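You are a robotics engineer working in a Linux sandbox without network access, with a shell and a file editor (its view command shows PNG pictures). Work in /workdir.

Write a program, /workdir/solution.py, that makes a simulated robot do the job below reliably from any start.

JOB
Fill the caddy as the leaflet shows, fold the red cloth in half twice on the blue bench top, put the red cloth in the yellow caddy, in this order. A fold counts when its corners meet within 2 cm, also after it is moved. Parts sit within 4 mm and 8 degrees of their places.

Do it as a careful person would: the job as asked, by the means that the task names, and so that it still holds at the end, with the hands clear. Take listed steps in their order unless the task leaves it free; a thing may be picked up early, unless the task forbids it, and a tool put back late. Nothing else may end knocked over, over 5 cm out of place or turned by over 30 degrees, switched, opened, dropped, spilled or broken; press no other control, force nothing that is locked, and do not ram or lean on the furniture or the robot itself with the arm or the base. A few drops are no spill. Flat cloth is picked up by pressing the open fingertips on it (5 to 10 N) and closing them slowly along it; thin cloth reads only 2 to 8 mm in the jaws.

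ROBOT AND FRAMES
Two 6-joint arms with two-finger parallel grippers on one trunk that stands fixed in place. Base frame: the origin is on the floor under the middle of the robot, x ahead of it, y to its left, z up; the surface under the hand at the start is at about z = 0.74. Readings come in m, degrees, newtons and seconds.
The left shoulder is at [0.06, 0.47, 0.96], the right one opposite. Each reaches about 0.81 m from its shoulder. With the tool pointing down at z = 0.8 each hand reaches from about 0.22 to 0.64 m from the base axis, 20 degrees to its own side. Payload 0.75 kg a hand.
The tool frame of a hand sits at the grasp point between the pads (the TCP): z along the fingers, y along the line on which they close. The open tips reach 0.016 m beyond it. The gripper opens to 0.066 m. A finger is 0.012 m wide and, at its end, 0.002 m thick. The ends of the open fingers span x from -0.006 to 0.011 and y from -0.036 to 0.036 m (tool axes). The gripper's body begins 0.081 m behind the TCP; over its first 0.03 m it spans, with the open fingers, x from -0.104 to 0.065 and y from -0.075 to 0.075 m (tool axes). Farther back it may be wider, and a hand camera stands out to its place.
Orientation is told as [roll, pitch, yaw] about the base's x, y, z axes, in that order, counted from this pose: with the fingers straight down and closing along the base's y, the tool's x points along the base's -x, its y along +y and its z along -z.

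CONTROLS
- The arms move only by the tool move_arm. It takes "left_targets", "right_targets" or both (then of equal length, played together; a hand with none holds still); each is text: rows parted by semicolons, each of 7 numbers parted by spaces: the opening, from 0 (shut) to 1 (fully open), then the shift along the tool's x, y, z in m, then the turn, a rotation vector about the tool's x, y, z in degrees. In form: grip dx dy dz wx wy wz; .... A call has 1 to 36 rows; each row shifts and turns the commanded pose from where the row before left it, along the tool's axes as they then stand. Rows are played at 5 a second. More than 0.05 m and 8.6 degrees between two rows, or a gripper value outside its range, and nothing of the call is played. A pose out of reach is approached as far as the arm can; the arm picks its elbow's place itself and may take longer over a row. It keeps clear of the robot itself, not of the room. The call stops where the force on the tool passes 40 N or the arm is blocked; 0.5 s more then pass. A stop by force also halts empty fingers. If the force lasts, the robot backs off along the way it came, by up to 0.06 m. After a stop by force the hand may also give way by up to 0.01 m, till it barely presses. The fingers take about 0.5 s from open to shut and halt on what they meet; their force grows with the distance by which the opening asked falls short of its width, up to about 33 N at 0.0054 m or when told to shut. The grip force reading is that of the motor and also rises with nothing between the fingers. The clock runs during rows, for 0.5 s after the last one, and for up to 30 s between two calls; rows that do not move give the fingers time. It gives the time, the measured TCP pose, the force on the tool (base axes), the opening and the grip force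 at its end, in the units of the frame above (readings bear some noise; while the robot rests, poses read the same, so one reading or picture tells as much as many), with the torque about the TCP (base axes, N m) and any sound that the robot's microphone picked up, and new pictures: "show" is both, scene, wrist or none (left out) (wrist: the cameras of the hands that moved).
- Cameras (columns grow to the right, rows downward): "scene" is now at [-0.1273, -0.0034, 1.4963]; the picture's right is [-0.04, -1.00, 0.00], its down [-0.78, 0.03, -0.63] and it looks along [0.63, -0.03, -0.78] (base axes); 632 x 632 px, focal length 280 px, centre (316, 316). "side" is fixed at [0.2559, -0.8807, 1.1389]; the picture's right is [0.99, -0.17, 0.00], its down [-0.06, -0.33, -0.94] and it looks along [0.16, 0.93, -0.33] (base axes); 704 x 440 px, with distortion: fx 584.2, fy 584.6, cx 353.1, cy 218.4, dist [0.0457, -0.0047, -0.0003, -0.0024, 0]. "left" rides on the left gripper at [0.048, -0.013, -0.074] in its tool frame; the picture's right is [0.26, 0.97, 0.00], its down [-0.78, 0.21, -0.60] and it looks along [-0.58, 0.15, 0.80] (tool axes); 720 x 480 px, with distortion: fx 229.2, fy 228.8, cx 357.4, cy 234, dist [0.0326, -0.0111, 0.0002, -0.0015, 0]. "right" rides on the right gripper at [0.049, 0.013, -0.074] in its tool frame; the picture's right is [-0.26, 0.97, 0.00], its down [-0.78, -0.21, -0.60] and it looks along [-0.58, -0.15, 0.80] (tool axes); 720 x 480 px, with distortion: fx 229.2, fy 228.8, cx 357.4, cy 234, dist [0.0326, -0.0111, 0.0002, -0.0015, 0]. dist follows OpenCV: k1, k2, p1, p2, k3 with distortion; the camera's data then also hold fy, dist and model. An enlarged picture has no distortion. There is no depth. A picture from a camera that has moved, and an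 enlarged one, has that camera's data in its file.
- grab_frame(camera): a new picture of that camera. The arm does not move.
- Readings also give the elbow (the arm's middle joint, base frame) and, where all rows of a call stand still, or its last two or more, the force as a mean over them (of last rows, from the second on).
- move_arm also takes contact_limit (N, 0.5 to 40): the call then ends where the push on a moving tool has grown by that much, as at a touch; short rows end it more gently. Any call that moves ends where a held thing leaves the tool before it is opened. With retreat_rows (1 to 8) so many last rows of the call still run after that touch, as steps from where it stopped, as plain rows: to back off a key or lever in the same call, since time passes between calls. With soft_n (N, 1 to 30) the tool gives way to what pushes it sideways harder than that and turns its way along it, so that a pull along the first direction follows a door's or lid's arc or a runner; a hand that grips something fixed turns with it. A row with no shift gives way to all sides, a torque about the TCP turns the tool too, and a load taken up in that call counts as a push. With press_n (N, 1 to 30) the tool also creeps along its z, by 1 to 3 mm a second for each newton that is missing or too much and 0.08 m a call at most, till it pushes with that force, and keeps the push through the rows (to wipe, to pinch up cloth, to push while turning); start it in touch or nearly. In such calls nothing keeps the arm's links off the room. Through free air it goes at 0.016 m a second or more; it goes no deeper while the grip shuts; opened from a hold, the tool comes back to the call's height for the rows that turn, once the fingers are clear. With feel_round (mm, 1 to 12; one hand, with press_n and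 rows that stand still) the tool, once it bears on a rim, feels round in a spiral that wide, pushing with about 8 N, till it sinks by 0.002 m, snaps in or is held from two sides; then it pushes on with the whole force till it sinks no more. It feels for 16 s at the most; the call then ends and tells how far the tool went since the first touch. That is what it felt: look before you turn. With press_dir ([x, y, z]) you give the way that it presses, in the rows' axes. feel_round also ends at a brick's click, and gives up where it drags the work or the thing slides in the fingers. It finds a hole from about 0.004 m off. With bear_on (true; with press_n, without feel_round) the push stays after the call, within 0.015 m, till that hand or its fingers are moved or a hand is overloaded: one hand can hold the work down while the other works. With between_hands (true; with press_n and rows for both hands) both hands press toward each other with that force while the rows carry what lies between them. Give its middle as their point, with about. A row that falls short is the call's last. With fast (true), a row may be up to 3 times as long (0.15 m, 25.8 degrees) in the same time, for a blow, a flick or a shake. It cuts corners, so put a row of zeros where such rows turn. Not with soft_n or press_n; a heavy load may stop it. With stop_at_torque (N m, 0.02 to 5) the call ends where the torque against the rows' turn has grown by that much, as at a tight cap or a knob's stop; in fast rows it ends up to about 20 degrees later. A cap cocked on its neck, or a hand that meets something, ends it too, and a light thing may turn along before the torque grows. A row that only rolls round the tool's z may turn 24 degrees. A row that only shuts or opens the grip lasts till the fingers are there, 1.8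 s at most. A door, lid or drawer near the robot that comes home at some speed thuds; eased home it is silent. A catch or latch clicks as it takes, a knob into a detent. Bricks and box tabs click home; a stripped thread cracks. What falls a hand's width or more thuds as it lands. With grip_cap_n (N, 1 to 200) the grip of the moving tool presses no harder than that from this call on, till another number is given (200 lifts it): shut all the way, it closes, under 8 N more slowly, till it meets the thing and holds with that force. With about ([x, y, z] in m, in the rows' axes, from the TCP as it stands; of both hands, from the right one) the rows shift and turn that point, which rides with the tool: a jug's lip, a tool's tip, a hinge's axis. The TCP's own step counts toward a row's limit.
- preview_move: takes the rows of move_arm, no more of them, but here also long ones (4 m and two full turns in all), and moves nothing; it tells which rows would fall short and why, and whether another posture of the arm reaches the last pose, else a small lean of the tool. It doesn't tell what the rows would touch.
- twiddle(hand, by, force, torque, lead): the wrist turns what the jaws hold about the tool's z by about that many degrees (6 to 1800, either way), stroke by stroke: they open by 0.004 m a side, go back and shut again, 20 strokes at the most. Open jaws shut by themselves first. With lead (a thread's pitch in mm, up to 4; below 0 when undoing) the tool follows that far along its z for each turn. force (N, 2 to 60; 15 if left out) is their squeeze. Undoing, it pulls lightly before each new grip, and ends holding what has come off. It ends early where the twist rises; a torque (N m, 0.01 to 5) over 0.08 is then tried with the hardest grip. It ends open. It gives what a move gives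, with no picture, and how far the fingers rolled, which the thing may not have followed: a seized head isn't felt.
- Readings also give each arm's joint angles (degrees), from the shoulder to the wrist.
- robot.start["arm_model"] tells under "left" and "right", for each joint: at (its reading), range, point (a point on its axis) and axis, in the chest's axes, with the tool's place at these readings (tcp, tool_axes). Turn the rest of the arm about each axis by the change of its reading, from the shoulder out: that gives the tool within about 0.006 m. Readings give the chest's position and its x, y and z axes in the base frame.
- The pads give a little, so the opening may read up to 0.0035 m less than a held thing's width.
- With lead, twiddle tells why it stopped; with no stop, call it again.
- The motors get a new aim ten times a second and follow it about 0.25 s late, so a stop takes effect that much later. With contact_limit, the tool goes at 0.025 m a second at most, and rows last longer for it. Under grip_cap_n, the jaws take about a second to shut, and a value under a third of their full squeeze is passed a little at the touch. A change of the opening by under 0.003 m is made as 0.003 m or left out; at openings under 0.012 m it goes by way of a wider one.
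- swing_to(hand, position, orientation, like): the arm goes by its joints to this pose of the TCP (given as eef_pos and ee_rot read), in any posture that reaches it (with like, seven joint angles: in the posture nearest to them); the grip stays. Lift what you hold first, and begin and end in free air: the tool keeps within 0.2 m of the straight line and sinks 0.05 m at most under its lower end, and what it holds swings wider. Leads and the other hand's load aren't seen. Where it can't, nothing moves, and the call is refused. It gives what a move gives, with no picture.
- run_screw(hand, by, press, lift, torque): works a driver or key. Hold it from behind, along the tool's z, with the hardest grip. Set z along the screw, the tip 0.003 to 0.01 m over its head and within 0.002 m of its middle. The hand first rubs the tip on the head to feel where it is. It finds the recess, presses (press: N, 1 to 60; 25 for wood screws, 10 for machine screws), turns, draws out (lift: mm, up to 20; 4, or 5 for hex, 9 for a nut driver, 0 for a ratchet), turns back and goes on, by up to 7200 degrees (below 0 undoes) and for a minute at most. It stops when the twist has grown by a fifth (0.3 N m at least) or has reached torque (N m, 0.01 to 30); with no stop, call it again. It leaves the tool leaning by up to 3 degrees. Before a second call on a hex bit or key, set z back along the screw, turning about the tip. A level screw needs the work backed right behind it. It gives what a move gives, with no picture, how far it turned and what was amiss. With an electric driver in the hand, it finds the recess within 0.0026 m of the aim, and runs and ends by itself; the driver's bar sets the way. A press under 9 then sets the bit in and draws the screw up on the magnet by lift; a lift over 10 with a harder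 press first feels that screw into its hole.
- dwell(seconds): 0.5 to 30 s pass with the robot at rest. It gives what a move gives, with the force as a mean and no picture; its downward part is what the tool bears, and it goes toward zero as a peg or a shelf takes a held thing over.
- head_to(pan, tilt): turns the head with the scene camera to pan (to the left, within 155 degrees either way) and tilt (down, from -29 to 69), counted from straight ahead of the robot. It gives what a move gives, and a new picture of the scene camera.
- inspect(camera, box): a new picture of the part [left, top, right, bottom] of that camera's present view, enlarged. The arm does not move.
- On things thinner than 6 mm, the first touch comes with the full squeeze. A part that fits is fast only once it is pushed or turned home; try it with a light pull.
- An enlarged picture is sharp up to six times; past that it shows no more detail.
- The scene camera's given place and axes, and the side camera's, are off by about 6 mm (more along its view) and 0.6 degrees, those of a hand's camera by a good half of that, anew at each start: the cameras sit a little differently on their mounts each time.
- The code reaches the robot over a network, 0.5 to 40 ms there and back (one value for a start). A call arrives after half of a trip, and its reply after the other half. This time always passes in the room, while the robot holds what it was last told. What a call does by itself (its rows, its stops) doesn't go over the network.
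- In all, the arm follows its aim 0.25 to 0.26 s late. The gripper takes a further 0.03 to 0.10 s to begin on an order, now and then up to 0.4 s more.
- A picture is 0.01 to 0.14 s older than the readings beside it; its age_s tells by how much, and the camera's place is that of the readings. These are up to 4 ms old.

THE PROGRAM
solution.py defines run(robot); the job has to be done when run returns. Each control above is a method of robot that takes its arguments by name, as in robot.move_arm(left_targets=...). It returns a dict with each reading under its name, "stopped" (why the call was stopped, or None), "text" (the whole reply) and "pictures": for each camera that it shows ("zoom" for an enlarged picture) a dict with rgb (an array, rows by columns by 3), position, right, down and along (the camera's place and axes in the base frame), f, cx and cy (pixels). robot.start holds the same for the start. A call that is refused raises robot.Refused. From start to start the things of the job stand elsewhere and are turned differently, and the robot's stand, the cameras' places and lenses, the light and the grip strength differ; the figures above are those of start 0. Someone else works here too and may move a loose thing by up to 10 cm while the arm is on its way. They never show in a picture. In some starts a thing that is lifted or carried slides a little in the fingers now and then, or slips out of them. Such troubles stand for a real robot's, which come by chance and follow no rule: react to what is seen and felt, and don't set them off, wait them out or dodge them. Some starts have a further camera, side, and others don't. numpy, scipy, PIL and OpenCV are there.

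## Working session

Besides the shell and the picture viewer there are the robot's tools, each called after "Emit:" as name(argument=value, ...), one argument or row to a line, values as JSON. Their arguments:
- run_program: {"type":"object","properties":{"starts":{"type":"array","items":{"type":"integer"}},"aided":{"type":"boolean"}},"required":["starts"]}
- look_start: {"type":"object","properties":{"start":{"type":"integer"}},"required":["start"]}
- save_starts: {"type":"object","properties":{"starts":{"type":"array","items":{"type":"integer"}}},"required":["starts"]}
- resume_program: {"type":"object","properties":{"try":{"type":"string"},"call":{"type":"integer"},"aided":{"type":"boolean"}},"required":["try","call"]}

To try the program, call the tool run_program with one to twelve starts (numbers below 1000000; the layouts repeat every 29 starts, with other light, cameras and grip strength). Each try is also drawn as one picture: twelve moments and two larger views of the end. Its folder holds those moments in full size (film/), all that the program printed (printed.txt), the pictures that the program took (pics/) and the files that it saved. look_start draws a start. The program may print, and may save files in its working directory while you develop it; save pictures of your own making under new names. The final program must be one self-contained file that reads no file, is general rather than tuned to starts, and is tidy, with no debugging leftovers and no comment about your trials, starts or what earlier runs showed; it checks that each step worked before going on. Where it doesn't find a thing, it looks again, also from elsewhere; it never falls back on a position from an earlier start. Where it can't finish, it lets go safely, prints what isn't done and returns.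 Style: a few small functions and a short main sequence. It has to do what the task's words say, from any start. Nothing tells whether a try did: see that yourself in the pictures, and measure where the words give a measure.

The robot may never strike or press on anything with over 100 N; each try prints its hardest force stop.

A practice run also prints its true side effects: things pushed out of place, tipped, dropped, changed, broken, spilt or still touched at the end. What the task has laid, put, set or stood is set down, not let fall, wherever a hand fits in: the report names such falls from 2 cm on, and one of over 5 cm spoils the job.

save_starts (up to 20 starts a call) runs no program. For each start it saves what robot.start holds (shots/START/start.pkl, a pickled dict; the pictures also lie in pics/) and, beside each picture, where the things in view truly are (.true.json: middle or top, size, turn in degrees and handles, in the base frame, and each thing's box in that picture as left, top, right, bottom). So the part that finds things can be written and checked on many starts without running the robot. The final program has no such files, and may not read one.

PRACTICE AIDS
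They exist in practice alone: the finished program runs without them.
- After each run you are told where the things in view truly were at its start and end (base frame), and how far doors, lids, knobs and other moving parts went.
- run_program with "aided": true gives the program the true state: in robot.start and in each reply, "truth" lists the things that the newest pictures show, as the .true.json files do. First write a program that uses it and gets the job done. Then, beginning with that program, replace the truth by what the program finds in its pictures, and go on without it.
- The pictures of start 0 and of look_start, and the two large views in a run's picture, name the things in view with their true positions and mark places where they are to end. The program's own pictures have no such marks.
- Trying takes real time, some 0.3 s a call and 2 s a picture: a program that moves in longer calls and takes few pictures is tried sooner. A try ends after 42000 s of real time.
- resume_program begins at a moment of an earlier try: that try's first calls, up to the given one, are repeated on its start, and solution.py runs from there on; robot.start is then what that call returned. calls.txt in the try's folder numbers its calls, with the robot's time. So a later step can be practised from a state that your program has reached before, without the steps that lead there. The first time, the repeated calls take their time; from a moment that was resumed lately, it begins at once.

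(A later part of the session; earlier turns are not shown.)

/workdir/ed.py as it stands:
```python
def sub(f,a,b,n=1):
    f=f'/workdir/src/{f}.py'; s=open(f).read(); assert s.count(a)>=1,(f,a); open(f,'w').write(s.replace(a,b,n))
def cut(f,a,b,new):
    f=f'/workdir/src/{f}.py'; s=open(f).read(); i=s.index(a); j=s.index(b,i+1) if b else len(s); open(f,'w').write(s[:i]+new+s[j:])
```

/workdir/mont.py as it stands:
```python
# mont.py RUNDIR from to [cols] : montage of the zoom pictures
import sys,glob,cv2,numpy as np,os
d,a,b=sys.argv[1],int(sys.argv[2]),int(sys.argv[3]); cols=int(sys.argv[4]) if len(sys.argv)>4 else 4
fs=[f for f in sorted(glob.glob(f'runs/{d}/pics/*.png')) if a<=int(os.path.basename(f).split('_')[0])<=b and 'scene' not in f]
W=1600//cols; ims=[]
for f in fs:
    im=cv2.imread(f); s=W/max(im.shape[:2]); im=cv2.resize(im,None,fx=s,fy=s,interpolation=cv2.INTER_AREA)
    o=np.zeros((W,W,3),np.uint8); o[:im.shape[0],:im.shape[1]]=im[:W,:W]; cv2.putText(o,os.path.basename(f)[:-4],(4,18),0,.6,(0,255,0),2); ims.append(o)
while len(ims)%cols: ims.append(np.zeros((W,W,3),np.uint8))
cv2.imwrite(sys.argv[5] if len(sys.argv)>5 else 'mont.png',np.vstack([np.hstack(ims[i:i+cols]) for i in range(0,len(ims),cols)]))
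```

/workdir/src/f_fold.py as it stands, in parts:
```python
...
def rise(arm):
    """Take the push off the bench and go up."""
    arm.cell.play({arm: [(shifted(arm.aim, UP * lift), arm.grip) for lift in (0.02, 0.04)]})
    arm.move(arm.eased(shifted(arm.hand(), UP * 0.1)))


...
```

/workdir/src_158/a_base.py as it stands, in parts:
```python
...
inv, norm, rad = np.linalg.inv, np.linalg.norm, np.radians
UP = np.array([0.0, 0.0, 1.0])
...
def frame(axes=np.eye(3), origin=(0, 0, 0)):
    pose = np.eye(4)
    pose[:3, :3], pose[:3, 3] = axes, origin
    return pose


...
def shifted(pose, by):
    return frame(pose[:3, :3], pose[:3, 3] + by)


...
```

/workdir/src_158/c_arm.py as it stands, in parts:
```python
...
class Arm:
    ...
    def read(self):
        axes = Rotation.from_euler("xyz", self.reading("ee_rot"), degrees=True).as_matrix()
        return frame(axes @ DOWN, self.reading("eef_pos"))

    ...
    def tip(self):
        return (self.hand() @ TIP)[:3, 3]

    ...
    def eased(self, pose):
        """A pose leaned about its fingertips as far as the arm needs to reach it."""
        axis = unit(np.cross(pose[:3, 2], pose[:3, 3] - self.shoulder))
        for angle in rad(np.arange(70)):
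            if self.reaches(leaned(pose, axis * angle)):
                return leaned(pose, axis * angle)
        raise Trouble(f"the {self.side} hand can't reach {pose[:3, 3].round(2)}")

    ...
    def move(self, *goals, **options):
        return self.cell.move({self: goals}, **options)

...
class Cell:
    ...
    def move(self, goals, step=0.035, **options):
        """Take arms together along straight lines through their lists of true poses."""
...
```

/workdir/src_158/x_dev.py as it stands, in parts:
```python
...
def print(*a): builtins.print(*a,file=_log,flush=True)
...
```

```bash
cd /workdir && awk '/SAVE fill/{f=1} f' runs/169_start442/log.txt | grep -E "^(C |Q |F |brink|SAVE|tab|take|gap|clench)" | cut -c1-250 | head -50; ls runs/169_start442/pics | grep png | awk -F_ '$1>400' | tr '\n' ' '
```

```text
SAVE fill 330.4
C see 331.8 [238, 255, 1] rel [[8, -383, 1], [307, -386, 0], [299, -4, 0]] S 493 pairs 299 299 0.743 1.0 
C see 332.9 [238, 255, 1] rel [[8, -383, 1], [307, -386, 0], [299, -4, 0]] S 493 pairs 299 299 0.743 1.0 
C see 346.0 [261, 267, 1] rel [[-9, -382, 1], [290, -397, 0], [294, -14, 0]] S 492 pairs 294 299 0.743 1.0 
Q | t6 1 [21, 18] =-2 g19 | t6 -3 [19, 23] =1 g22
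C see 406.4 [464, 392, 1] rel [[6, -382, 0], [-5, -398, 0], [0, -17, 2]] S 398 pairs 17 19 0.759 0.53 
SAVE fold1 407.2
C see 408.2 [464, 392, 1] rel [[6, -382, 0], [-5, -398, 0], [0, -17, 2]] S 398 pairs 17 19 0.759 0.53 
brink 0.5821
C see 430.2 [464, 392, 1] rel [[6, -382, 0], [-5, -398, 0], [0, -17, 2]] S 398 pairs 17 19 0.759 0.53 
F edge [[-3, -2, 1], [-3, -19, 3], [0, -384, 1], [-11, -400, 1]] d [2, 381] S 398 0.0659
C see 445.8 [438, 607, -11] rel [[0, -379, 12], [-11, -395, 12], [1, -14, 13]] S 395 pairs 19 19 0.759 0.54 
F edge [[-4, -5, -11], [-3, -19, 2], [-1, -384, 1], [-12, -400, 1]] d [2, 380] S 395 0.0659
F shut [[-6, -5, 19], [-1, -17, 13], [1, -381, 1], [-11, -396, 1]] d [1, 378] S 391 0.0029
F mid [[-9, -355, 60], [-10, -353, 45], [1, -380, 1], [-11, -396, 1]] d [-5, 34] S 72 0.0024
F laid [[-8, -392, 24], [-6, -386, 12], [1, -382, 1], [-10, -397, 1]] d [-3, 0] S 27 0.0024
F fold2 [[-9, -392, 8], [-5, -381, 5], [0, -377, 1], [-11, -392, 2]] d [-1, -2] S 19 0.0259
C see 482.9 [430, 220, 8] rel [[9, 15, -7], [-2, 0, -6], [4, 11, -3]] S 19 pairs 12 19 0.772 0.27 
SAVE fold 483.8
C see 533.8 [430, 220, 8] rel [[9, 15, -7], [-2, 0, -6], [4, 11, -3]] S 19 pairs 12 19 0.772 0.27 
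SAVE turned 551.1
C see 552.1 [322, 396, 7] rel [[-3, -19, -6], [1, 0, -5], [1, -12, -2]] S 20 pairs 12 19 0.772 0.27 
brink 0.5819
C see 574.8 [322, 396, 7] rel [[-3, -19, -6], [1, 0, -5], [1, -12, -2]] S 20 pairs 12 19 0.772 0.27 
F edge [[9, -6, 7], [5, -18, 5], [-1, -22, 1], [10, -7, 2]] d [3, 3] S 20 0.0659
C see 594.5 [352, 612, -1] rel [[-8, -17, -3], [1, -3, -9], [-3, -11, 2]] S 19 pairs 12 18 0.771 0.27 
F edge [[8, -9, -1], [5, -20, 1], [0, -26, -4], [9, -13, -10]] d [2, 4] S 19 0.0659
F shut [[14, -15, 32], [10, -24, 26], [5, -29, 22], [15, -15, 26]] d [2, 3] S 20 0.0045
C hang 611.3 [466, 484, 266] rel [[-13, -12, -9], [-1, 1, -4], [-5, -8, -7]] S 20 pairs 12 18 1.006 0.12 
C over 618.2 [394, -177, 238] rel [[-12, -13, -8], [1, -1, -6], [-5, -9, -5]] S 19 pairs 11 18 0.978 0.12 ('inF', [117, -140], [[219, -118], [67, -141], [64, -162], [179, -241]])
C laid 622.8 [310, -67, 51] rel [[-15, -11, -11], [0, 2, -5], [-5, -6, -7]] S 22 pairs 10 21 0.804 0.21 ('inF', [23, -35], [[166, -154], [150, -23], [14, -43], [30, -157]])
C prepat 627.0 [293, -49, 14] rel [[-10, -19, -8], [0, -2, -7], [-3, -12, -4]] S 23 pairs 13 20 0.797 0.23 ('inF', [-11, 5], [[139, -148], [130, -7], [-8, 13], [1, -135]])
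C pat 633.4 [293, -49, 7] rel [[-10, -19, -1], [1, -2, -1], [-3, -12, 0]] S 21 pairs 12 20 0.797 0.23 ('inF', [-9, 5], [[141, -148], [132, -7], [-6, 13], [3, -135]])
C in 638.4 [291, -43, 10] rel [[-8, -25, -4], [2, -8, -3], [-3, -15, -1]] S 27 pairs 15 20 0.797 0.23 ('inF', [6, -21], [[167, -162], [149, -22], [7, -8], [29, -159]])
C see 639.6 [291, -43, 10] rel [[-8, -25, -4], [2, -8, -3], [-3, -15, -1]] S 27 pairs 15 20 0.797 0.23 
C bay 639.6 [291, -43, 10] rel [[-8, -25, -4], [2, -8, -3], [-3, -15, -1]] S 27 pairs 15 20 0.797 0.23 ('inF', [-67, 68], [[95, -74], [77, 66], [-66, 80], [-44, -71]])
SAVE put_away 640.5
SAVE slide_back 696.0
C see 701.2 [550, -252, 10] rel [[-25, 6, -4], [-6, -3, -3], [-14, 2, -1]] S 26 pairs 14 21 0.793 0.24 
C bay 701.2 [550, -252, 10] rel [[-25, 6, -4], [-6, -3, -3], [-14, 2, -1]] S 26 pairs 14 21 0.793 0.24 ('inF', [-66, 71], [[77, 69], [-65, 82], [-45, -67], [94, -76]])
SAVE check 702.0
409_zoom.png 417_zoom.png 418_zoom.png 425_zoom.png 427_zoom.png 433_scene.png 434_zoom.png 436_scene.png 437_zoom.png 438_scene.png 439_zoom.png 458_scene.png 459_zoom.png 462_left.png 470_scene.png 471_zoom.png 475_zoom.png 481_zoom.png 488_zoom.png 489_zoom.png 493_zoom.png 495_zoom.png 497_zoom.png 499_zoom.png 501_zoom.png 502_zoom.png 506_zoom.png 507_scene.png 508_zoom.png 510_scene.png 511_zoom.png 514_right.png 525_scene.png 526_zoom.png 529_left.png 530_zoom.png 532_zoom.png 534_zoom.png 536_zoom.png 538_scene.png 539_zoom.png 542_left.png 551_scene.png 552_zoom.png 553_scene.png 554_zoom.png 572_scene.png 573_zoom.png 576_left.png 589_scene.png 590_zoom.png 594_zoom.png 602_zoom.png 604_zoom.png 605_scene.png 606_zoom.png 608_zoom.png 610_zoom.png 613_zoom.png 617_zoom.png 621_zoom.png 622_scene.png 623_zoom.png 625_scene.png 626_zoom.png 629_right.png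 640_scene.png 641_zoom.png 644_right.png 653_scene.png 654_zoom.png 656_zoom.png 657_zoom.png 658_zoom.png 659_zoom.png 660_zoom.png 661_zoom.png 662_zoom.png 663_zoom.png 664_zoom.png 665_zoom.png 666_zoom.png 667_zoom.png 668_zoom.png 669_zoom.png 670_scene.png 671_zoom.png 
```

```bash
cd /workdir && cat > t135.py <<'E'
import sys,glob,re,numpy as np
np.set_printoptions(precision=1,suppress=True,linewidth=200)
rows=[]
for r in range(int(sys.argv[1]),int(sys.argv[2])+1):
  for d in sorted(glob.glob(f'runs/{r}_*')):
    try: L=open(d+'/log.txt').read().split('\n')
    except: continue
    st={}; last=None
    for l in L:
        if l.startswith('C '):
            m=re.match(r"C (\w+) [\d.]+ (\[.*?\]) rel (\[\[.*?\]\]) S (\d+)",l)
            c=np.array(eval(m[2])); P=np.vstack([c,c+np.array(eval(m[3]))]); last=P
            if m[1] in('prepat','pat','in','laid','hang'): st[m[1]]=P
            if m[1]=='bay': st['end']=P
        if l.startswith('SAVE fold1'): st['f1']=last
        if l.startswith('SAVE fold '): st['f2']=last
        if l.startswith('brink') and 'f2' in st: st['turn']=last
    if all(k in st for k in('prepat','pat','in','end')): rows.append((d,st))
S=lambda P: max(np.linalg.norm(a-b) for a in P for b in P)
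print(len(rows))
for k in('f2','turn','hang','laid','prepat','pat','in'):
    A=np.array([s[k]-s[k].mean(0) for d,s in rows if S(s['in'])<30])[:,:,:2]
    print(k,'mean',A.mean(0).ravel(),'sd',A.std(0).ravel(),'S',np.mean([S(s[k]) for d,s in rows if S(s['in'])<30]).round(1))
for d,s in rows:
    print(d[5:],[round(S(s[k])) for k in('f2','turn','prepat','pat','in','end')],'f1',(s['f1'][3]-s['f1'][0])[:2],(s['f1'][2]-s['f1'][1])[:2],'top z',s['prepat'][0,2],'pat',(s['pat']-s['prepat'])[0,:2],(s['in']-s['pat'])[0,:2])
E
python3 t135.py 167 169
```

```text
34
f2 mean [-0.3 -1.3 -2.1  3.5  2.8 -5.4 -0.4  3.2] sd [2.6 1.8 3.6 2.  2.5 1.6 1.7 1.8] S 12.9
turn mean [ 0.3  0.9  2.3 -3.  -4.   4.9  1.5 -2.8] sd [2.6 2.4 3.2 2.7 2.  1.7 2.  1.9] S 13.2
hang mean [ 0.8 -1.2 -0.4 -0.6 -1.1  3.5  0.7 -1.6] sd [1.9 1.9 2.9 2.2 2.1 1.4 1.2 1.2] S 13.5
laid mean [ 1.2 -1.4 -0.5 -0.7 -1.2  3.7  0.5 -1.5] sd [1.8 1.7 3.2 2.  2.2 1.4 1.2 1.2] S 13.2
prepat mean [-0.9  0.2  0.7 -2.7 -2.   5.2  2.2 -2.7] sd [2.4 2.  3.5 2.4 2.  1.8 2.2 1.9] S 12.1
pat mean [-0.8  0.1  0.7 -2.5 -2.1  5.2  2.1 -2.8] sd [2.2 2.1 3.5 2.4 2.  1.7 2.2 2. ] S 11.4
in mean [-1.7  2.   1.1 -3.6 -1.7  4.5  2.2 -2.9] sd [2.5 2.5 3.5 2.6 2.  1.8 2.4 2.2] S 12.6
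167_start406 [15, 14, 12, 13, 13, 12] f1 [ 1 -9] [13 -9] top z 11 pat [0 0] [-4  4]
167_start407 [14, 13, 13, 13, 13, 14] f1 [-2 -9] [ 9 -9] top z 11 pat [ 0 -2] [-1  3]
167_start409 [13, 12, 11, 11, 11, 14] f1 [  5 -10] [  9 -10] top z 12 pat [0 0] [-1  4]
167_start410 [12, 11, 11, 11, 11, 10] f1 [-4 -9] [11 -7] top z 11 pat [ 1 -2] [-1  2]
167_start412 [14, 16, 30, 14, 13, 14] f1 [  1 -10] [11 -7] top z 34 pat [-2  2] [0 2]
167_start413 [10, 11, 10, 10, 10, 10] f1 [  1 -12] [ -1 -10] top z 11 pat [0 0] [-1  2]
167_start416 [14, 15, 10, 10, 10, 9] f1 [  1 -12] [ 1 -9] top z 12 pat [0 0] [0 0]
167_start417 [19, 19, 38, 38, 38, 38] f1 [  0 -10] [ 2 -8] top z 23 pat [-3  0] [-2  1]
167_start418 [13, 13, 10, 9, 11, 12] f1 [ 3 -9] [ 9 -9] top z 11 pat [0 1] [-1  3]
167_start419 [13, 13, 11, 11, 13, 14] f1 [  4 -11] [10 -9] top z 11 pat [1 0] [-3  6]
167_start424 [15, 23, 12, 12, 11, 11] f1 [  1 -10] [ 5 -8] top z 14 pat [-1 -1] [-2  4]
167_start425 [14, 13, 9, 9, 12, 14] f1 [  4 -10] [11 -9] top z 11 pat [0 0] [-2  7]
168_start421 [12, 11, 10, 10, 10, 10] f1 [ -2 -10] [ -1 -10] top z 11 pat [0 1] [-1  0]
168_start422 [10, 10, 7, 7, 11, 9] f1 [-3 -8] [ 6 -6] top z 11 pat [0 0] [-3  3]
168_start426 [11, 12, 10, 10, 11, 11] f1 [ -2 -12] [ 5 -7] top z 11 pat [0 0] [-3  5]
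168_start427 [10, 9, 10, 10, 10, 11] f1 [ -5 -11] [ 0 -9] top z 11 pat [0 0] [0 1]
168_start428 [12, 12, 9, 10, 12, 9] f1 [ 1 -9] [ 7 -9] top z 11 pat [ 1 -1] [-3  5]
168_start429 [15, 14, 12, 10, 13, 14] f1 [  1 -10] [10 -8] top z 11 pat [ 1 -1] [-2  3]
168_start430 [13, 15, 19, 17, 18, 18] f1 [  1 -11] [  5 -11] top z 20 pat [ 1 -1] [-1  2]
168_start431 [17, 16, 16, 16, 15, 16] f1 [  5 -13] [  0 -12] top z 12 pat [0 0] [-2  5]
168_start432 [12, 12, 9, 9, 12, 11] f1 [-2 -8] [ 9 -8] top z 11 pat [1 0] [-3  3]
168_start434 [13, 13, 9, 9, 9, 11] f1 [  0 -10] [11 -8] top z 11 pat [0 0] [0 0]
169_start435 [11, 11, 11, 11, 11, 13] f1 [ -4 -11] [  0 -10] top z 11 pat [0 0] [0 0]
169_start436 [15, 14, 10, 10, 13, 15] f1 [  5 -10] [13 -9] top z 12 pat [-1 -2] [-1  7]
169_start437 [11, 11, 12, 11, 12, 13] f1 [ -1 -12] [  0 -10] top z 12 pat [0 0] [-1  3]
169_start438 [11, 13, 10, 10, 14, 14] f1 [  1 -10] [ 3 -9] top z 12 pat [ 0 -2] [-1  8]
169_start439 [12, 13, 16, 16, 16, 16] f1 [ -5 -11] [ 6 -6] top z 11 pat [1 1] [-1  1]
169_start440 [12, 12, 8, 7, 9, 8] f1 [ -4 -10] [ 7 -7] top z 12 pat [ 0 -1] [-1  2]
169_start441 [14, 15, 15, 15, 15, 14] f1 [ -1 -14] [ -5 -14] top z 12 pat [1 1] [-3  3]
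169_start442 [19, 20, 23, 21, 27, 26] f1 [  0 -17] [-11 -16] top z 14 pat [0 0] [-2  6]
169_start443 [13, 13, 12, 12, 13, 11] f1 [-5 -9] [ 9 -5] top z 11 pat [ 1 -1] [-2  3]
169_start444 [12, 11, 10, 10, 10, 10] f1 [ -2 -11] [  2 -11] top z 11 pat [0 0] [0 0]
169_start445 [14, 13, 14, 14, 14, 15] f1 [  1 -10] [ 11 -10] top z 12 pat [0 0] [0 0]
169_start446 [10, 10, 10, 8, 13, 12] f1 [ -3 -11] [ 4 -7] top z 11 pat [1 0] [-3  4]
```

```bash
cd /workdir && grep -v '#DEV' src/c_arm.py; grep -n -B2 -A12 "^def pat" src/f_fold.py
```

```text
# ---------------------------------------------------------------- the arms

JOINTS = [0, 1, 3, 4, 5, 6]
STRETCH = 0.588                     # the wrist's greatest working distance from the shoulder
STIFFNESS = np.array([43, 150, 130, 10, 37, 10])   # of the joints, N m per radian
WRIST = 0.2                         # from the wrist to the TCP


class Arm:
    """One arm. It learns how the true hand differs from the readings and makes up for friction."""

    def __init__(self, cell, side):
        self.cell, self.side = cell, side
        model, chest = cell.reply["arm_model"][side], np.array(cell.reply["chest position"])
        self.pivots = np.array(model["point"])[JOINTS] + chest
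        self.axes = unit(np.array(model["axis"])[JOINTS])
        self.zero = rad(model["at"])[JOINTS]
        self.limits = rad(model["range"])[JOINTS]
        self.rest = frame(Rotation.from_matrix(np.transpose(model["tool_axes"])).as_matrix(), model["tcp"] + chest)
        self.shoulder = self.pivots[1]
        self.aim = self.read()
        self.mount = inv(self.aim) @ cell.lenses[side].told
        # Errors: six joint offsets, the camera's mount, and the arm's place in the scene camera's frame.
        self.errors = np.zeros(16)
        self.doubt = np.diag(np.square([0.01, 0.012, 0.02, 0.04, 0.03, 0.04, *MOUNT_SPREAD, 0.011, 0.011, 0.002, 0.01]))
        self.leaning = np.zeros(6)  # the way each joint moved last
        self.stopped = False
        self.grip = 1.0
        self.held = None            # the pose of a held part in the tool's frame

    def reading(self, name):
        return self.cell.reply[f"{self.side}_{name}"]

    def read(self):
        axes = Rotation.from_euler("xyz", self.reading("ee_rot"), degrees=True).as_matrix()
        return frame(axes @ DOWN, self.reading("eef_pos"))

    def chain(self, angles):
        """The tool's pose at these joint angles, and its Jacobian."""
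        pose, pivots, axes = np.eye(4), [], []
        for pivot, axis, spin in zip(self.pivots, self.axes, turn(self.axes * (angles - self.zero)[:, None])):
            pivots.append(apply(pose, pivot))
            axes.append(pose[:3, :3] @ axis)
            pose = pose @ frame(spin, pivot - spin @ pivot)
        pose = pose @ self.rest
        return pose, np.c_[np.cross(axes, pose[:3, 3] - pivots), axes].T

    def solve(self, goal, angles):
        """Joint angles near the given ones that reach the goal, or come within a centimetre of it."""
        for damping in np.repeat([1e-6, 1e-3], 30):
            pose, jacobian = self.chain(angles)
            miss = gap(pose, goal)
            if norm(miss) < 2e-5:
                return angles
            step = np.linalg.solve(jacobian.T @ jacobian + damping * np.eye(6), jacobian.T @ miss)
            angles = angles + step * min(1, 0.3 / norm(step))
        if norm(miss) > 0.01:
            raise Trouble(f"the {self.side} hand can't reach {goal[:3, 3].round(2)}")
        return angles

    def angles(self):
        return self.solve(self.read(), rad(self.reading("joint angles"))[JOINTS])

    def stand(self, errors):
        return frame(turn(UP * errors[15]), errors[12:15] + self.shoulder) @ frame(origin=-self.shoulder)

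    def hand(self, angles=None, errors=None):
        """The true pose of the tool."""
        errors = self.errors if errors is None else errors
        return self.stand(errors) @ self.chain((self.angles() if angles is None else angles) + errors[:6])[0]

    def tip(self):
        return (self.hand() @ TIP)[:3, 3]

    def eye(self, angles=None, errors=None):
        """The true pose of the hand's camera."""
        return self.hand(angles, errors) @ self.mount @ nudge((self.errors if errors is None else errors)[6:12])

    def motors(self, goal, near):
        """The joint readings at which the tool truly is at the goal."""
        return self.solve(inv(self.stand(self.errors)) @ goal, near + self.errors[:6]) - self.errors[:6]

    def learn(self, mismatch, noise):
        """Update the errors so that a measurement's mismatch shrinks (a Kalman step)."""
        miss, slope = slopes(mismatch, self.errors)
        gain = self.doubt @ slope.T @ inv(slope @ self.doubt @ slope.T + noise)
        self.errors = self.errors - gain @ miss
        self.doubt = self.doubt - gain @ slope @ self.doubt + np.diag([1e-6] * 6 + [0] * 10)

    def learn_eye(self, eye, information):
        angles = self.angles()
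        self.learn(lambda errors: twist(inv(eye) @ self.eye(angles, errors)),
                   inv(information + np.eye(6)) + np.diag(np.repeat([0.0008, 0.0025], 3) ** 2))

    def lag(self, angles, leaning):
        """How far the joints rest from their aims, by weight and by friction."""
        lever = norm(self.chain(angles)[0][:2, 3] - self.shoulder[:2]) - 0.05 * abs(np.sin(angles[[1, 2, 4]].sum()))
        sag = np.array([0, 2.8 * lever, 0.35, 0, 0, 0])
        return rad(sag - leaning * np.array([0.13, 0.15 + 1.8 * lever, 0.55, 0.2, 0.3, 0.25]))

    def bearing(self, point):
        return heading(point - self.shoulder)

    def stretch(self, pose):
        return norm(pose[:3, 3] - WRIST * pose[:3, 2] - self.shoulder)

    def reaches(self, pose):
        return self.stretch(pose) <= STRETCH

    def bend(self, pose):
        """The sine of the angle by which the tool points below the forearm; near 0 the wrist would spin."""
        wrist = pose[:3, 3] - WRIST * pose[:3, 2] - self.shoulder
        slope = np.arcsin(wrist[2] / norm(wrist)) - np.arccos(min(norm(wrist) / 0.6, 1))
        return unit(wrist[:2]) @ pose[:2, 2] * np.sin(slope) - pose[2, 2] * np.cos(slope)

    def least_tilt(self, point):
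        """The least lean from straight down with which the tool reaches a point (inf: it can't)."""
        return next((tilt for tilt in rad(np.arange(0, 71, 2))
                     if self.reaches(tool_pose(point, self.bearing(point), tilt))), np.inf)

    def raised(self, pose, height):
        """A pose lifted by some height, and drawn toward the shoulder as far as the arm needs."""
        pose = shifted(pose, UP * height)
        while not self.reaches(pose):
            pose = shifted(pose, -0.005 * along(self.bearing(pose[:3, 3])))
        return pose

    def eased(self, pose):
        """A pose leaned about its fingertips as far as the arm needs to reach it."""
        axis = unit(np.cross(pose[:3, 2], pose[:3, 3] - self.shoulder))
        for angle in rad(np.arange(70)):
            if self.reaches(leaned(pose, axis * angle)):
                return leaned(pose, axis * angle)
        raise Trouble(f"the {self.side} hand can't reach {pose[:3, 3].round(2)}")

    def aims(self, path):
        """The poses to command so that the tool truly follows a path."""
        angles = self.angles()
        bias = 0 if self.stopped else angles - self.solve(self.aim, angles) - self.lag(angles, self.leaning)
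        aims = []
        for pose in path:
            ahead = self.motors(pose, angles)
            self.leaning = np.where(np.abs(ahead - angles) > rad(0.04), np.sign(ahead - angles), self.leaning)
            angles = ahead
            aims.append(self.chain(angles - self.lag(angles, self.leaning) - bias)[0])
        return aims

    def move(self, *goals, **options):
        return self.cell.move({self: goals}, **options)

    def settle(self, goal, within=0.002, tries=4):
        for _ in range(tries):
            if norm(gap(self.hand(), goal) * np.repeat([1, 0.1], 3)) < within:
                break
            self.move(goal)

    def jaws(self, *openings, **options):
        """Work the fingers, one row for each opening, while the tool stays."""
        return self.cell.play({self: [(self.aim, opening) for opening in openings]}, **options)

    def loaded(self, aim, force):
        """The aim with which the soft joints push by a further force."""
        angles = self.solve(aim, self.angles())
        return self.chain(angles + force @ self.chain(angles)[1][:3] / STIFFNESS)[0]

    def press(self, pose, newtons, way=-UP):
        """Bear on the bench with the fingertips of a pose, learning where it is. Gives the aim without the push."""
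        for _ in range(5):
            self.settle(shifted(pose, -way * 0.012), 0.003)
            with contextlib.suppress(Halt):     # a stop by force is a touch too
                self.move(pose, step=0.004)
                light = self.aim
                self.cell.play({self: [(self.loaded(light, way * newtons * share), self.grip) for share in (0.4, 0.7, 1, 1)]})
            angles, miss = self.angles(), (self.hand() - pose) @ TIP
            self.learn(lambda errors: way @ ((self.hand(angles, errors) - pose) @ TIP)[:3, 3:], [[0.001 ** 2]])
            if self.stopped:
                continue
            if abs(way @ miss[:3, 3]) < 0.0025:
                return light
            self.cell.play({self: [(light, self.grip)]})
        raise Trouble(f"the {self.side} hand doesn't find the bench")

    def creep(self, point, shift):
        """Shift a point of the tool by a few millimetres, without reversing the shoulder or elbow.
        Gives the shift that is due."""
        angles = self.angles()
        pose, jacobian = self.chain(angles + self.errors[:6])
        lever = jacobian[:3] + np.cross(jacobian[3:].T, pose[:3, :3] @ point).T
        step = np.linalg.solve(jacobian, [0, 0, shift[2], 0, 0, 0])
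        onward = np.where(np.isin(range(6), (1, 2)) & (step * self.leaning < 0), 0, step)
        if 0.4 * shift[2] ** 2 < lever[2] @ onward * shift[2] < 2 * shift[2] ** 2:
            step = onward
        sideways = lever[:2, [0, 4]]
        step[[0, 4]] += np.linalg.solve(sideways.T @ sideways + 0.005 * np.eye(2), sideways.T @ (shift - lever @ step)[:2])
        before, self.leaning = self.leaning, np.where(np.abs(step) > rad(0.03), np.sign(step), self.leaning)
        slack = 0.8 * (self.lag(angles, before) - self.lag(angles, self.leaning))
        self.cell.play({self: [(self.chain(self.solve(self.aim, angles) + step + slack)[0], self.grip)]})
        return lever @ step

    def posture(self, goal):
        """The joint readings for a pose, with the elbow up and all joints within their ranges."""
        side = 1 if self.side == "left" else -1
        bearing = self.bearing(goal[:3, 3])
        spin = (bearing - heading(goal[:3, 1]) + 1.5 * np.pi) % (2 * np.pi) - np.pi
        angles = self.motors(goal, np.array([-side * bearing, 0.4, 1.3, 0, 1.2, -side * spin]))
        if np.any(np.abs(angles - self.limits.mean(1)) > np.diff(self.limits)[:, 0] / 2 - rad(4)):
            raise Trouble(f"the {self.side} arm has no posture for {goal[:3, 3].round(2)}")
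        return angles

    def manages(self, pose):
        """Whether the arm holds a pose with ease, its wrist well bent."""
        try:
            return 0.2 < self.stretch(pose) <= STRETCH and self.posture(pose)[4] > rad(18)
        except Trouble:
            return False

    def swing(self, goal):
        """Go through free air to a pose, by the joints; this also tells the arm's aim anew."""
        angles = self.posture(goal)
        self.leaning = np.sign(angles - self.angles())
        aim = self.chain(angles - self.lag(angles, self.leaning))[0]
        euler = Rotation.from_matrix(aim[:3, :3] @ DOWN).as_euler("xyz", degrees=True)
        try:
            self.cell.call("swing_to", hand=self.side, position=aim[:3, 3].tolist(), orientation=euler.tolist(),
                           like=np.insert(np.degrees(angles), 2, 0).tolist())
            self.aim, self.stopped = aim, False
        except self.cell.robot.Refused:
            self.carry(goal)

    def carry(self, goal):
        """Go gently to a pose by the joints, never below the lower end."""
        start, end = self.angles(), self.posture(goal)
        count = int(np.abs(end - start).max() / rad(5)) + 2
        path = [self.hand(angles) for angles in np.linspace(start, end, count)]
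        low = min(path[0][2, 3], goal[2, 3])
        self.move(*(shifted(pose, UP * max(0, low - pose[2, 3])) for pose in path[1:]))

    def park(self):
        side = 1 if self.side == "left" else -1
        aside = tool_pose((0.27, 0.62 * side, 1.08), rad(35 * side))
        if norm(gap(self.hand(), aside)[:3]) > 0.05:
            self.swing(aside)

    def look(self, points=None):
        """A picture of the hand's camera, enlarged on the points if any are given."""
        view = self.cell.picture(self.side, self.eye(), points)
        view.pose = self.eye()
        return view

    def sight_fingers(self):
        """Learn how the camera sits, from the open fingers in its picture. Tells whether they were seen clearly."""
        x, information, met = fit_fingers(self.look(), self.mount)
        if met.mean() > 0.7:
            self.learn(lambda errors: errors[6:12] - x, inv(information + np.eye(6)) + np.diag(np.square(MOUNT_SPREAD / 6)))
        return met.mean() > 0.7

    def sight(self, fit, least, within, points=None):
        """Measure the camera's pose on the caddy; learn from it if enough edges are met and the pose is near enough."""
        view = self.look(points)
        eye, information, met = fit(view, self.cell.caddy)
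        if met.sum() >= least and norm(gap(view.pose, eye)[:3]) < within:
            self.learn_eye(eye, information)


def short_rows(rows):
    """Each arm's list of (pose, opening), with long steps cut into those that a call allows."""
    short, aims = {arm: [] for arm in rows}, [arm.aim for arm in rows]
    for row in zip(*rows.values()):
        steps = [gap(aim, pose) for aim, (pose, _) in zip(aims, row)]
        parts = 1 + int(max(max(norm(step[:3]) / 0.049, norm(step[3:]) / rad(8.4)) for step in steps))
        for arm, aim, (pose, opening) in zip(rows, aims, row):
            short[arm] += [(blend(aim, pose, (i + 1) / parts), opening) for i in range(parts)]
        aims = [pose for pose, _ in row]
    return short


def row_text(aim, rows):
    steps = [twist(inv(a) @ b) * np.repeat([1, 180 / np.pi], 3) for a, b in itertools.pairwise([aim, *(pose for pose, _ in rows)])]
    return ";".join(" ".join(f"{value:.5f}" for value in [opening, *step]) for step, (_, opening) in zip(steps, rows))


class Cell:
    """The robot and what it knows of the bench."""

    def __init__(self, robot):
        self.robot, self.reply = robot, robot.start
        self.lenses = {name: View(picture) for name, picture in robot.start["pictures"].items()}
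        self.left, self.right = self.arms = [Arm(self, side) for side in ("left", "right")]
        self.scene_error = np.eye(4)
        self.caddy = None           # its pose
        self.home = None            # its pose before it is slid about

    def call(self, control, **arguments):
        reply = getattr(self.robot, control)(**arguments)
        if "left_eef_pos" in reply:
            self.reply = reply
        return reply

    def picture(self, camera, pose, points):
        if points is None:
            return View(self.call("grab_frame", camera=camera)["pictures"][camera])
        self.lenses[camera].pose = pose
        return View(self.call("inspect", camera=camera, box=self.lenses[camera].box(points))["pictures"]["zoom"])

    def scene(self, points=None):
        """A picture of the scene camera, enlarged on the points if any are given."""
        view = self.picture("scene", self.scene_error @ self.lenses["scene"].told, points)
        view.pose = self.scene_error @ view.told
        return view

    def clear(self):
        """Take the empty hands out of the scene camera's view."""
        for arm in self.arms:
            if arm.grip > 0:
                arm.park()

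    def turn_head(self, pan):
        """Turn the scene camera, which keeps the error of its mount. Gives its picture."""
        before, view = self.lenses["scene"].told, View(self.call("head_to", pan=pan, tilt=50)["pictures"]["scene"])
        self.scene_error = view.told @ inv(before) @ self.scene_error @ before @ inv(view.told)
        self.lenses["scene"], view.pose = view, self.scene_error @ view.told
        return view

    def play(self, rows, **options):
        """Command each arm's list of (pose, opening). Cloth that gathers in the fingers can end a call
        as if it had left them; then the rest is played anew."""
        for _ in range(20):
            rows = short_rows(rows)
            count = min(36, *map(len, rows.values()))
            reply = self.call("move_arm", **options,
                              **{f"{arm.side}_targets": row_text(arm.aim, rows[arm][:count]) for arm in rows})
            stop = reply["stopped"]
            if any(float(miss) > 0.005 for miss in re.findall(r"short by ([\d.]+) m", reply["text"])):
                stop = "a hand has fallen short of its aim"
            for arm in rows:
                aim, arm.grip = rows[arm][count - 1]
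                arm.aim, arm.stopped = arm.read() if stop else aim, bool(stop)
            if stop and ("left the tool" not in stop or any(arm.held is not None for arm in rows)):
                raise Halt(stop)
            done = min(int(re.search(r"\d+", stop)[0]), count) - 1 if stop else count
            rows = {arm: todo[done:] for arm, todo in rows.items()}
            if not all(rows.values()):
                return
        raise Trouble("the cloth keeps slipping")

    def move(self, goals, step=0.035, **options):
        """Take arms together along straight lines through their lists of true poses."""
        paths, starts = {arm: [] for arm in goals}, [arm.hand() for arm in goals]
        for ends in zip(*goals.values()):
            steps = [gap(a, b) for a, b in zip(starts, ends)]
            parts = 1 + int(max(max(norm(s[:3]) / step, norm(s[3:]) / rad(7)) for s in steps))
            for arm, a, b in zip(goals, starts, ends):
                paths[arm] += [blend(a, b, (i + 1) / parts) for i in range(parts)]
            starts = ends
        return self.play({arm: [(aim, arm.grip) for aim in arm.aims(path)] for arm, path in paths.items()}, **options)


def caddy_corners(caddy, margin=0.0):
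    return apply(caddy, list(itertools.product((-0.13 - margin, 0.13 + margin), (-0.124 - margin, 0.124 + margin), (0, RIM))))


def survey(cell):
    """Find the caddy. The first time, the scene camera is levelled on it."""
    cell.clear()
    for pan in (0, -20, 20):
        with contextlib.suppress(Trouble):
            view = cell.scene(caddy_corners(spot_caddy(cell.turn_head(pan)), 0.05))
            seen = find_caddy(view)
            if cell.caddy is None:
                cell.caddy = on_bench(seen[:3, 3], heading(seen[:, 0]))
                cell.scene_error = cell.caddy @ inv(seen) @ cell.scene_error
            else:
                cell.caddy = on_bench(view.on_plane(view.pixel(seen[:3, 3]), BENCH), heading(seen[:, 0]))
            return
    raise Trouble("the caddy isn't seen")


def calibrate(arm):
    """Look at the fingers, and at the caddy from several postures, to learn the arm's errors."""
    middle, mount_known = arm.cell.caddy[:3, 3], False
    bearing, distance = arm.bearing(middle), min(norm((middle - arm.shoulder)[:2]), 0.68)
    arm.jaws(1)
    for height, back, swerve, spin, margin in ((0.28, 0.1, 0, 0, 0.08), (0.2, 0.06, 0.12, -50, 0.05),
                                               (0.2, 0.06, -0.12, 50, 0.04), (0.24, 0.2, 0, 0, 0.04)):
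        point = on_bench(arm.shoulder + along(bearing + swerve) * (distance - back))[:3, 3] + UP * height
        tilt = max(min(np.arctan2(norm((middle - point)[:2]), height) - rad(25), rad(36)), arm.least_tilt(point))
        arm.swing(arm.eased(tool_pose(point, heading(middle - point), tilt) @ frame(turn(UP * rad(spin)))))
        mount_known = mount_known or arm.sight_fingers()
        arm.sight(search_caddy, 140, 0.06, caddy_corners(arm.cell.caddy, margin))
    arm.park()


def recalibrate(arm):
    """The same after work elsewhere on the bench."""
    arm.doubt[range(12, 15), range(12, 15)] += 0.008 ** 2
    calibrate(arm)


83-
84-
85:def pat(arm, point):
86-    """Press down a corner of the folded cloth, as its top layer may have curled up in the fingers."""
87-    pose = arm.eased(tip_pose(point, arm.bearing(point)))
88-    cloth_truth(arm.cell,'prepat',pic=True,F=frame(origin=point)) #DEV
89-    arm.grip = 0.1
90-    arm.move(arm.eased(shifted(pose, UP * 0.1)), arm.eased(shifted(pose, UP * 0.03)))
91-    arm.settle(arm.eased(shifted(pose, UP * 0.025)), 0.003, 2)
92-    arm.move(pose, step=0.006)
93-    say(arm,'pat',pose); cloth_truth(arm.cell,'pat',pic=True,F=frame(origin=arm.tip())) #DEV
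94-    rise(arm)
95-    arm.park()
96-
97-
```

```bash
cd /workdir && python3 - <<'E'
from ed import *
sub('f_fold','''F=frame(origin=arm.tip())) #DEV
    rise(arm)
''','''F=frame(origin=arm.tip())) #DEV
    arm.move(arm.eased(shifted(pose, UP * 0.1)), step=0.02)
''')
E
grep -n -E "STOP|trying|loc |plan|cand" runs/168_start420/log.txt | cut -c1-150 | head -30; ls runs/168_start420/pics | grep png | head -50 | tr '\n' ' '; ls runs/168_start420 | head; grep -l "left the tool\|slip" runs/1[3-6]*/log.txt | wc -l
```

```text
12:cand purple 0.003 0.96 [ 0.408 -0.485  0.74 ] [-0.001  0.002  1.   ]
13:loc purple [ 0.408 -0.485  0.74 ] (array([ 0.4, -1.1,  0.1]), 5, 0)
14:plan right [ 0.496 -0.399  0.745] [ 0.  0. 10.] 
17:STOP 45.1 stopped in row 7 (right hand): the held thing left the tool; the commanded pose is now the [([0.4098, -0.4834, 0.9109], [1.2, 0.5, -0.8])
19:stopped in row 7 (right hand): the held thing left the tool; the commanded pose is now the measured one; trying again
21:cand purple 0.003 0.28 [ 0.411 -0.405  0.74 ] [ 0.002 -0.002  1.   ]
22:cand purple 0.06 0.39 [ 0.412 -0.412  0.741] [-0.078 -0.004  0.997]
23:cand purple 0.003 0.37 [ 0.415 -0.409  0.743] [-0.     0.001  1.   ]
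24:cand purple 0.06 0.34 [ 0.412 -0.416  0.743] [-0.021 -0.025  0.999]
25:cand purple 0.003 0.24 [ 0.411 -0.392  0.741] [-0.002  0.003  1.   ]
26:cand purple 0.06 0.19 [ 0.408 -0.386  0.744] [-0.014  0.04   0.999]
27:cand purple 0.1 0.4 [ 0.403 -0.497  0.752] [0.688 0.716 0.116]
28:cand purple 0.1 0.35 [0.703 0.106 0.758] [ 0.968 -0.252 -0.006]
29:cand purple 0.1 0.34 [ 0.41  -0.499  0.754] [0.561 0.825 0.061]
30:cand purple 0.1 0.21 [ 0.462 -0.391  0.76 ] [-0.233 -0.973 -0.007]
31:cand purple 0.1 0.34 [0.716 0.111 0.751] [ 0.964 -0.254  0.083]
32:cand purple 0.1 0.16 [ 0.57  -0.464  0.754] [-0.491  0.871  0.028]
34:cand blue 0.003 0.93 [ 0.283 -0.238  0.74 ] [-0.     0.003  1.   ]
35:loc blue [ 0.283 -0.238  0.74 ] (array([0.3, 0.4, 0.7]), -111, 0)
36:plan right [ 0.449 -0.399  0.745] [ 0. 50. 10.] 
66:cand green 0.003 0.76 [ 0.218 -0.379  0.74 ] [-0.002  0.003  1.   ]
67:loc green [ 0.218 -0.379  0.74 ] (array([-0.3,  0.3,  0.8]), -86, 0)
68:plan right [ 0.402 -0.4    0.745] [ 0. 30. 10.] 
96:cand red 0.003 0.94 [ 0.284 -0.34   0.739] [0.    0.002 1.   ]
97:loc red [ 0.284 -0.34   0.739] (array([ 0.6, -0.3, -0.2]), -171, 0)
98:plan right [ 0.355 -0.4    0.745] [ 0. 30. 10.] 
125:cand purple 0.003 0.39 [ 0.417 -0.41   0.74 ] [-0.002 -0.003  1.   ]
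126:cand purple 0.06 0.4 [ 0.421 -0.412  0.739] [-0.053  0.012  0.999]
127:cand purple 0.003 0.34 [ 0.414 -0.412  0.74 ] [0. 0. 1.]
128:cand purple 0.06 0.34 [ 0.413 -0.411  0.743] [-0.001  0.     1.   ]
000_left.png 000_right.png 000_scene.png 000_side.png 003_scene.png 004_zoom.png 008_left.png 009_zoom.png 011_zoom.png 013_zoom.png 016_zoom.png 021_right.png 022_zoom.png 024_zoom.png 026_zoom.png 029_zoom.png 031_zoom.png 032_zoom.png 036_zoom.png 046_zoom.png 047_zoom.png 049_zoom.png 050_zoom.png 054_zoom.png 055_zoom.png 059_zoom.png 061_zoom.png 063_zoom.png 065_zoom.png 066_zoom.png 070_zoom.png 071_zoom.png 072_zoom.png 073_zoom.png 077_zoom.png 079_zoom.png 080_zoom.png 084_zoom.png 093_zoom.png 096_zoom.png 098_zoom.png 121_zoom.png 122_zoom.png 123_zoom.png 124_zoom.png 125_zoom.png 129_zoom.png 137_zoom.png 139_zoom.png 141_zoom.png calls.txt
d.pkl
film
film.png
log.txt
pics
printed.txt
solution.py
237
```

```bash
cd /workdir && python3 mont.py 168_start420 46 80 5 && grep -h "left the tool" runs/1[3-6]*/log.txt | grep "trying again" | wc -l; for f in $(grep -l "left the tool.*trying again\|isn't seen in the fingers" runs/1[3-6]*/log.txt); do echo "$f $(grep -c 'LYING' $f) $(grep -B8 -m1 "left the tool.*trying again\|isn't seen in the fingers" $f | grep '^take' | cut -d' ' -f2) $(grep -m1 "left the tool.*trying again\|isn't seen in the fingers" $f | cut -c1-30) | $(tail -n 2 $f | cut -c1-70 | tail -n1)"; done; ls -d runs/1[3-6]*/ | wc -l; grep -l "SAVE fill" runs/1[3-6]*/log.txt | wc -l
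```

```text
22
runs/133_start5/log.txt 6  the marker isn't seen in the f | FAILED marker
runs/133_start6/log.txt 3 green stopped in row 5 (right hand): | DONE spirit
runs/133_start7/log.txt 5 thermometer stopped in row 6 (right hand): | FAILED thermometer
runs/133_start9/log.txt 7 blue stopped in row 6 (right hand): | FAILED spirit
runs/134_start250/log.txt 0 thermometer stopped in row 7 (right hand): | The job is done.
runs/144_start282/log.txt 0 purple stopped in row 5 (right hand): | The job is done.
runs/145_start297/log.txt 3 spirit stopped in row 5 (right hand): | The job is done.
runs/150_start318/log.txt 2 red stopped in row 6 (right hand): | The job is done.
runs/150_start321/log.txt 0 thermometer stopped in row 10 (right hand) | Stopped, because not in its hole: thermometer. Not done: fill the cadd
runs/154_start178/log.txt 2 thermometer stopped in row 7 (right hand): | The job is done.
runs/154_start341/log.txt 0 thermometer stopped in row 5 (right hand): | The job is done.
runs/154_start343/log.txt 0 thermometer stopped in row 7 (right hand): | The job is done.
runs/154_start345/log.txt 0 spirit stopped in row 6 (right hand): | Stopped, because not in its hole: thermometer. Not done: fill the cadd
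runs/163_start339/log.txt 5 thermometer stopped in row 7 (right hand): | FAILED marker
runs/163_start358/log.txt 11 spirit stopped in row 7 (right hand): | FAILED marker
runs/164_start381/log.txt 0 thermometer stopped in row 6 (left hand):  | The job is done.
runs/167_start409/log.txt 0 thermometer stopped in row 5 (left hand):  | The job is done.
runs/168_start420/log.txt 0 purple stopped in row 7 (right hand): | Stopped, because not in its hole: purple. Not done: fill the caddy, fo
365
188
```

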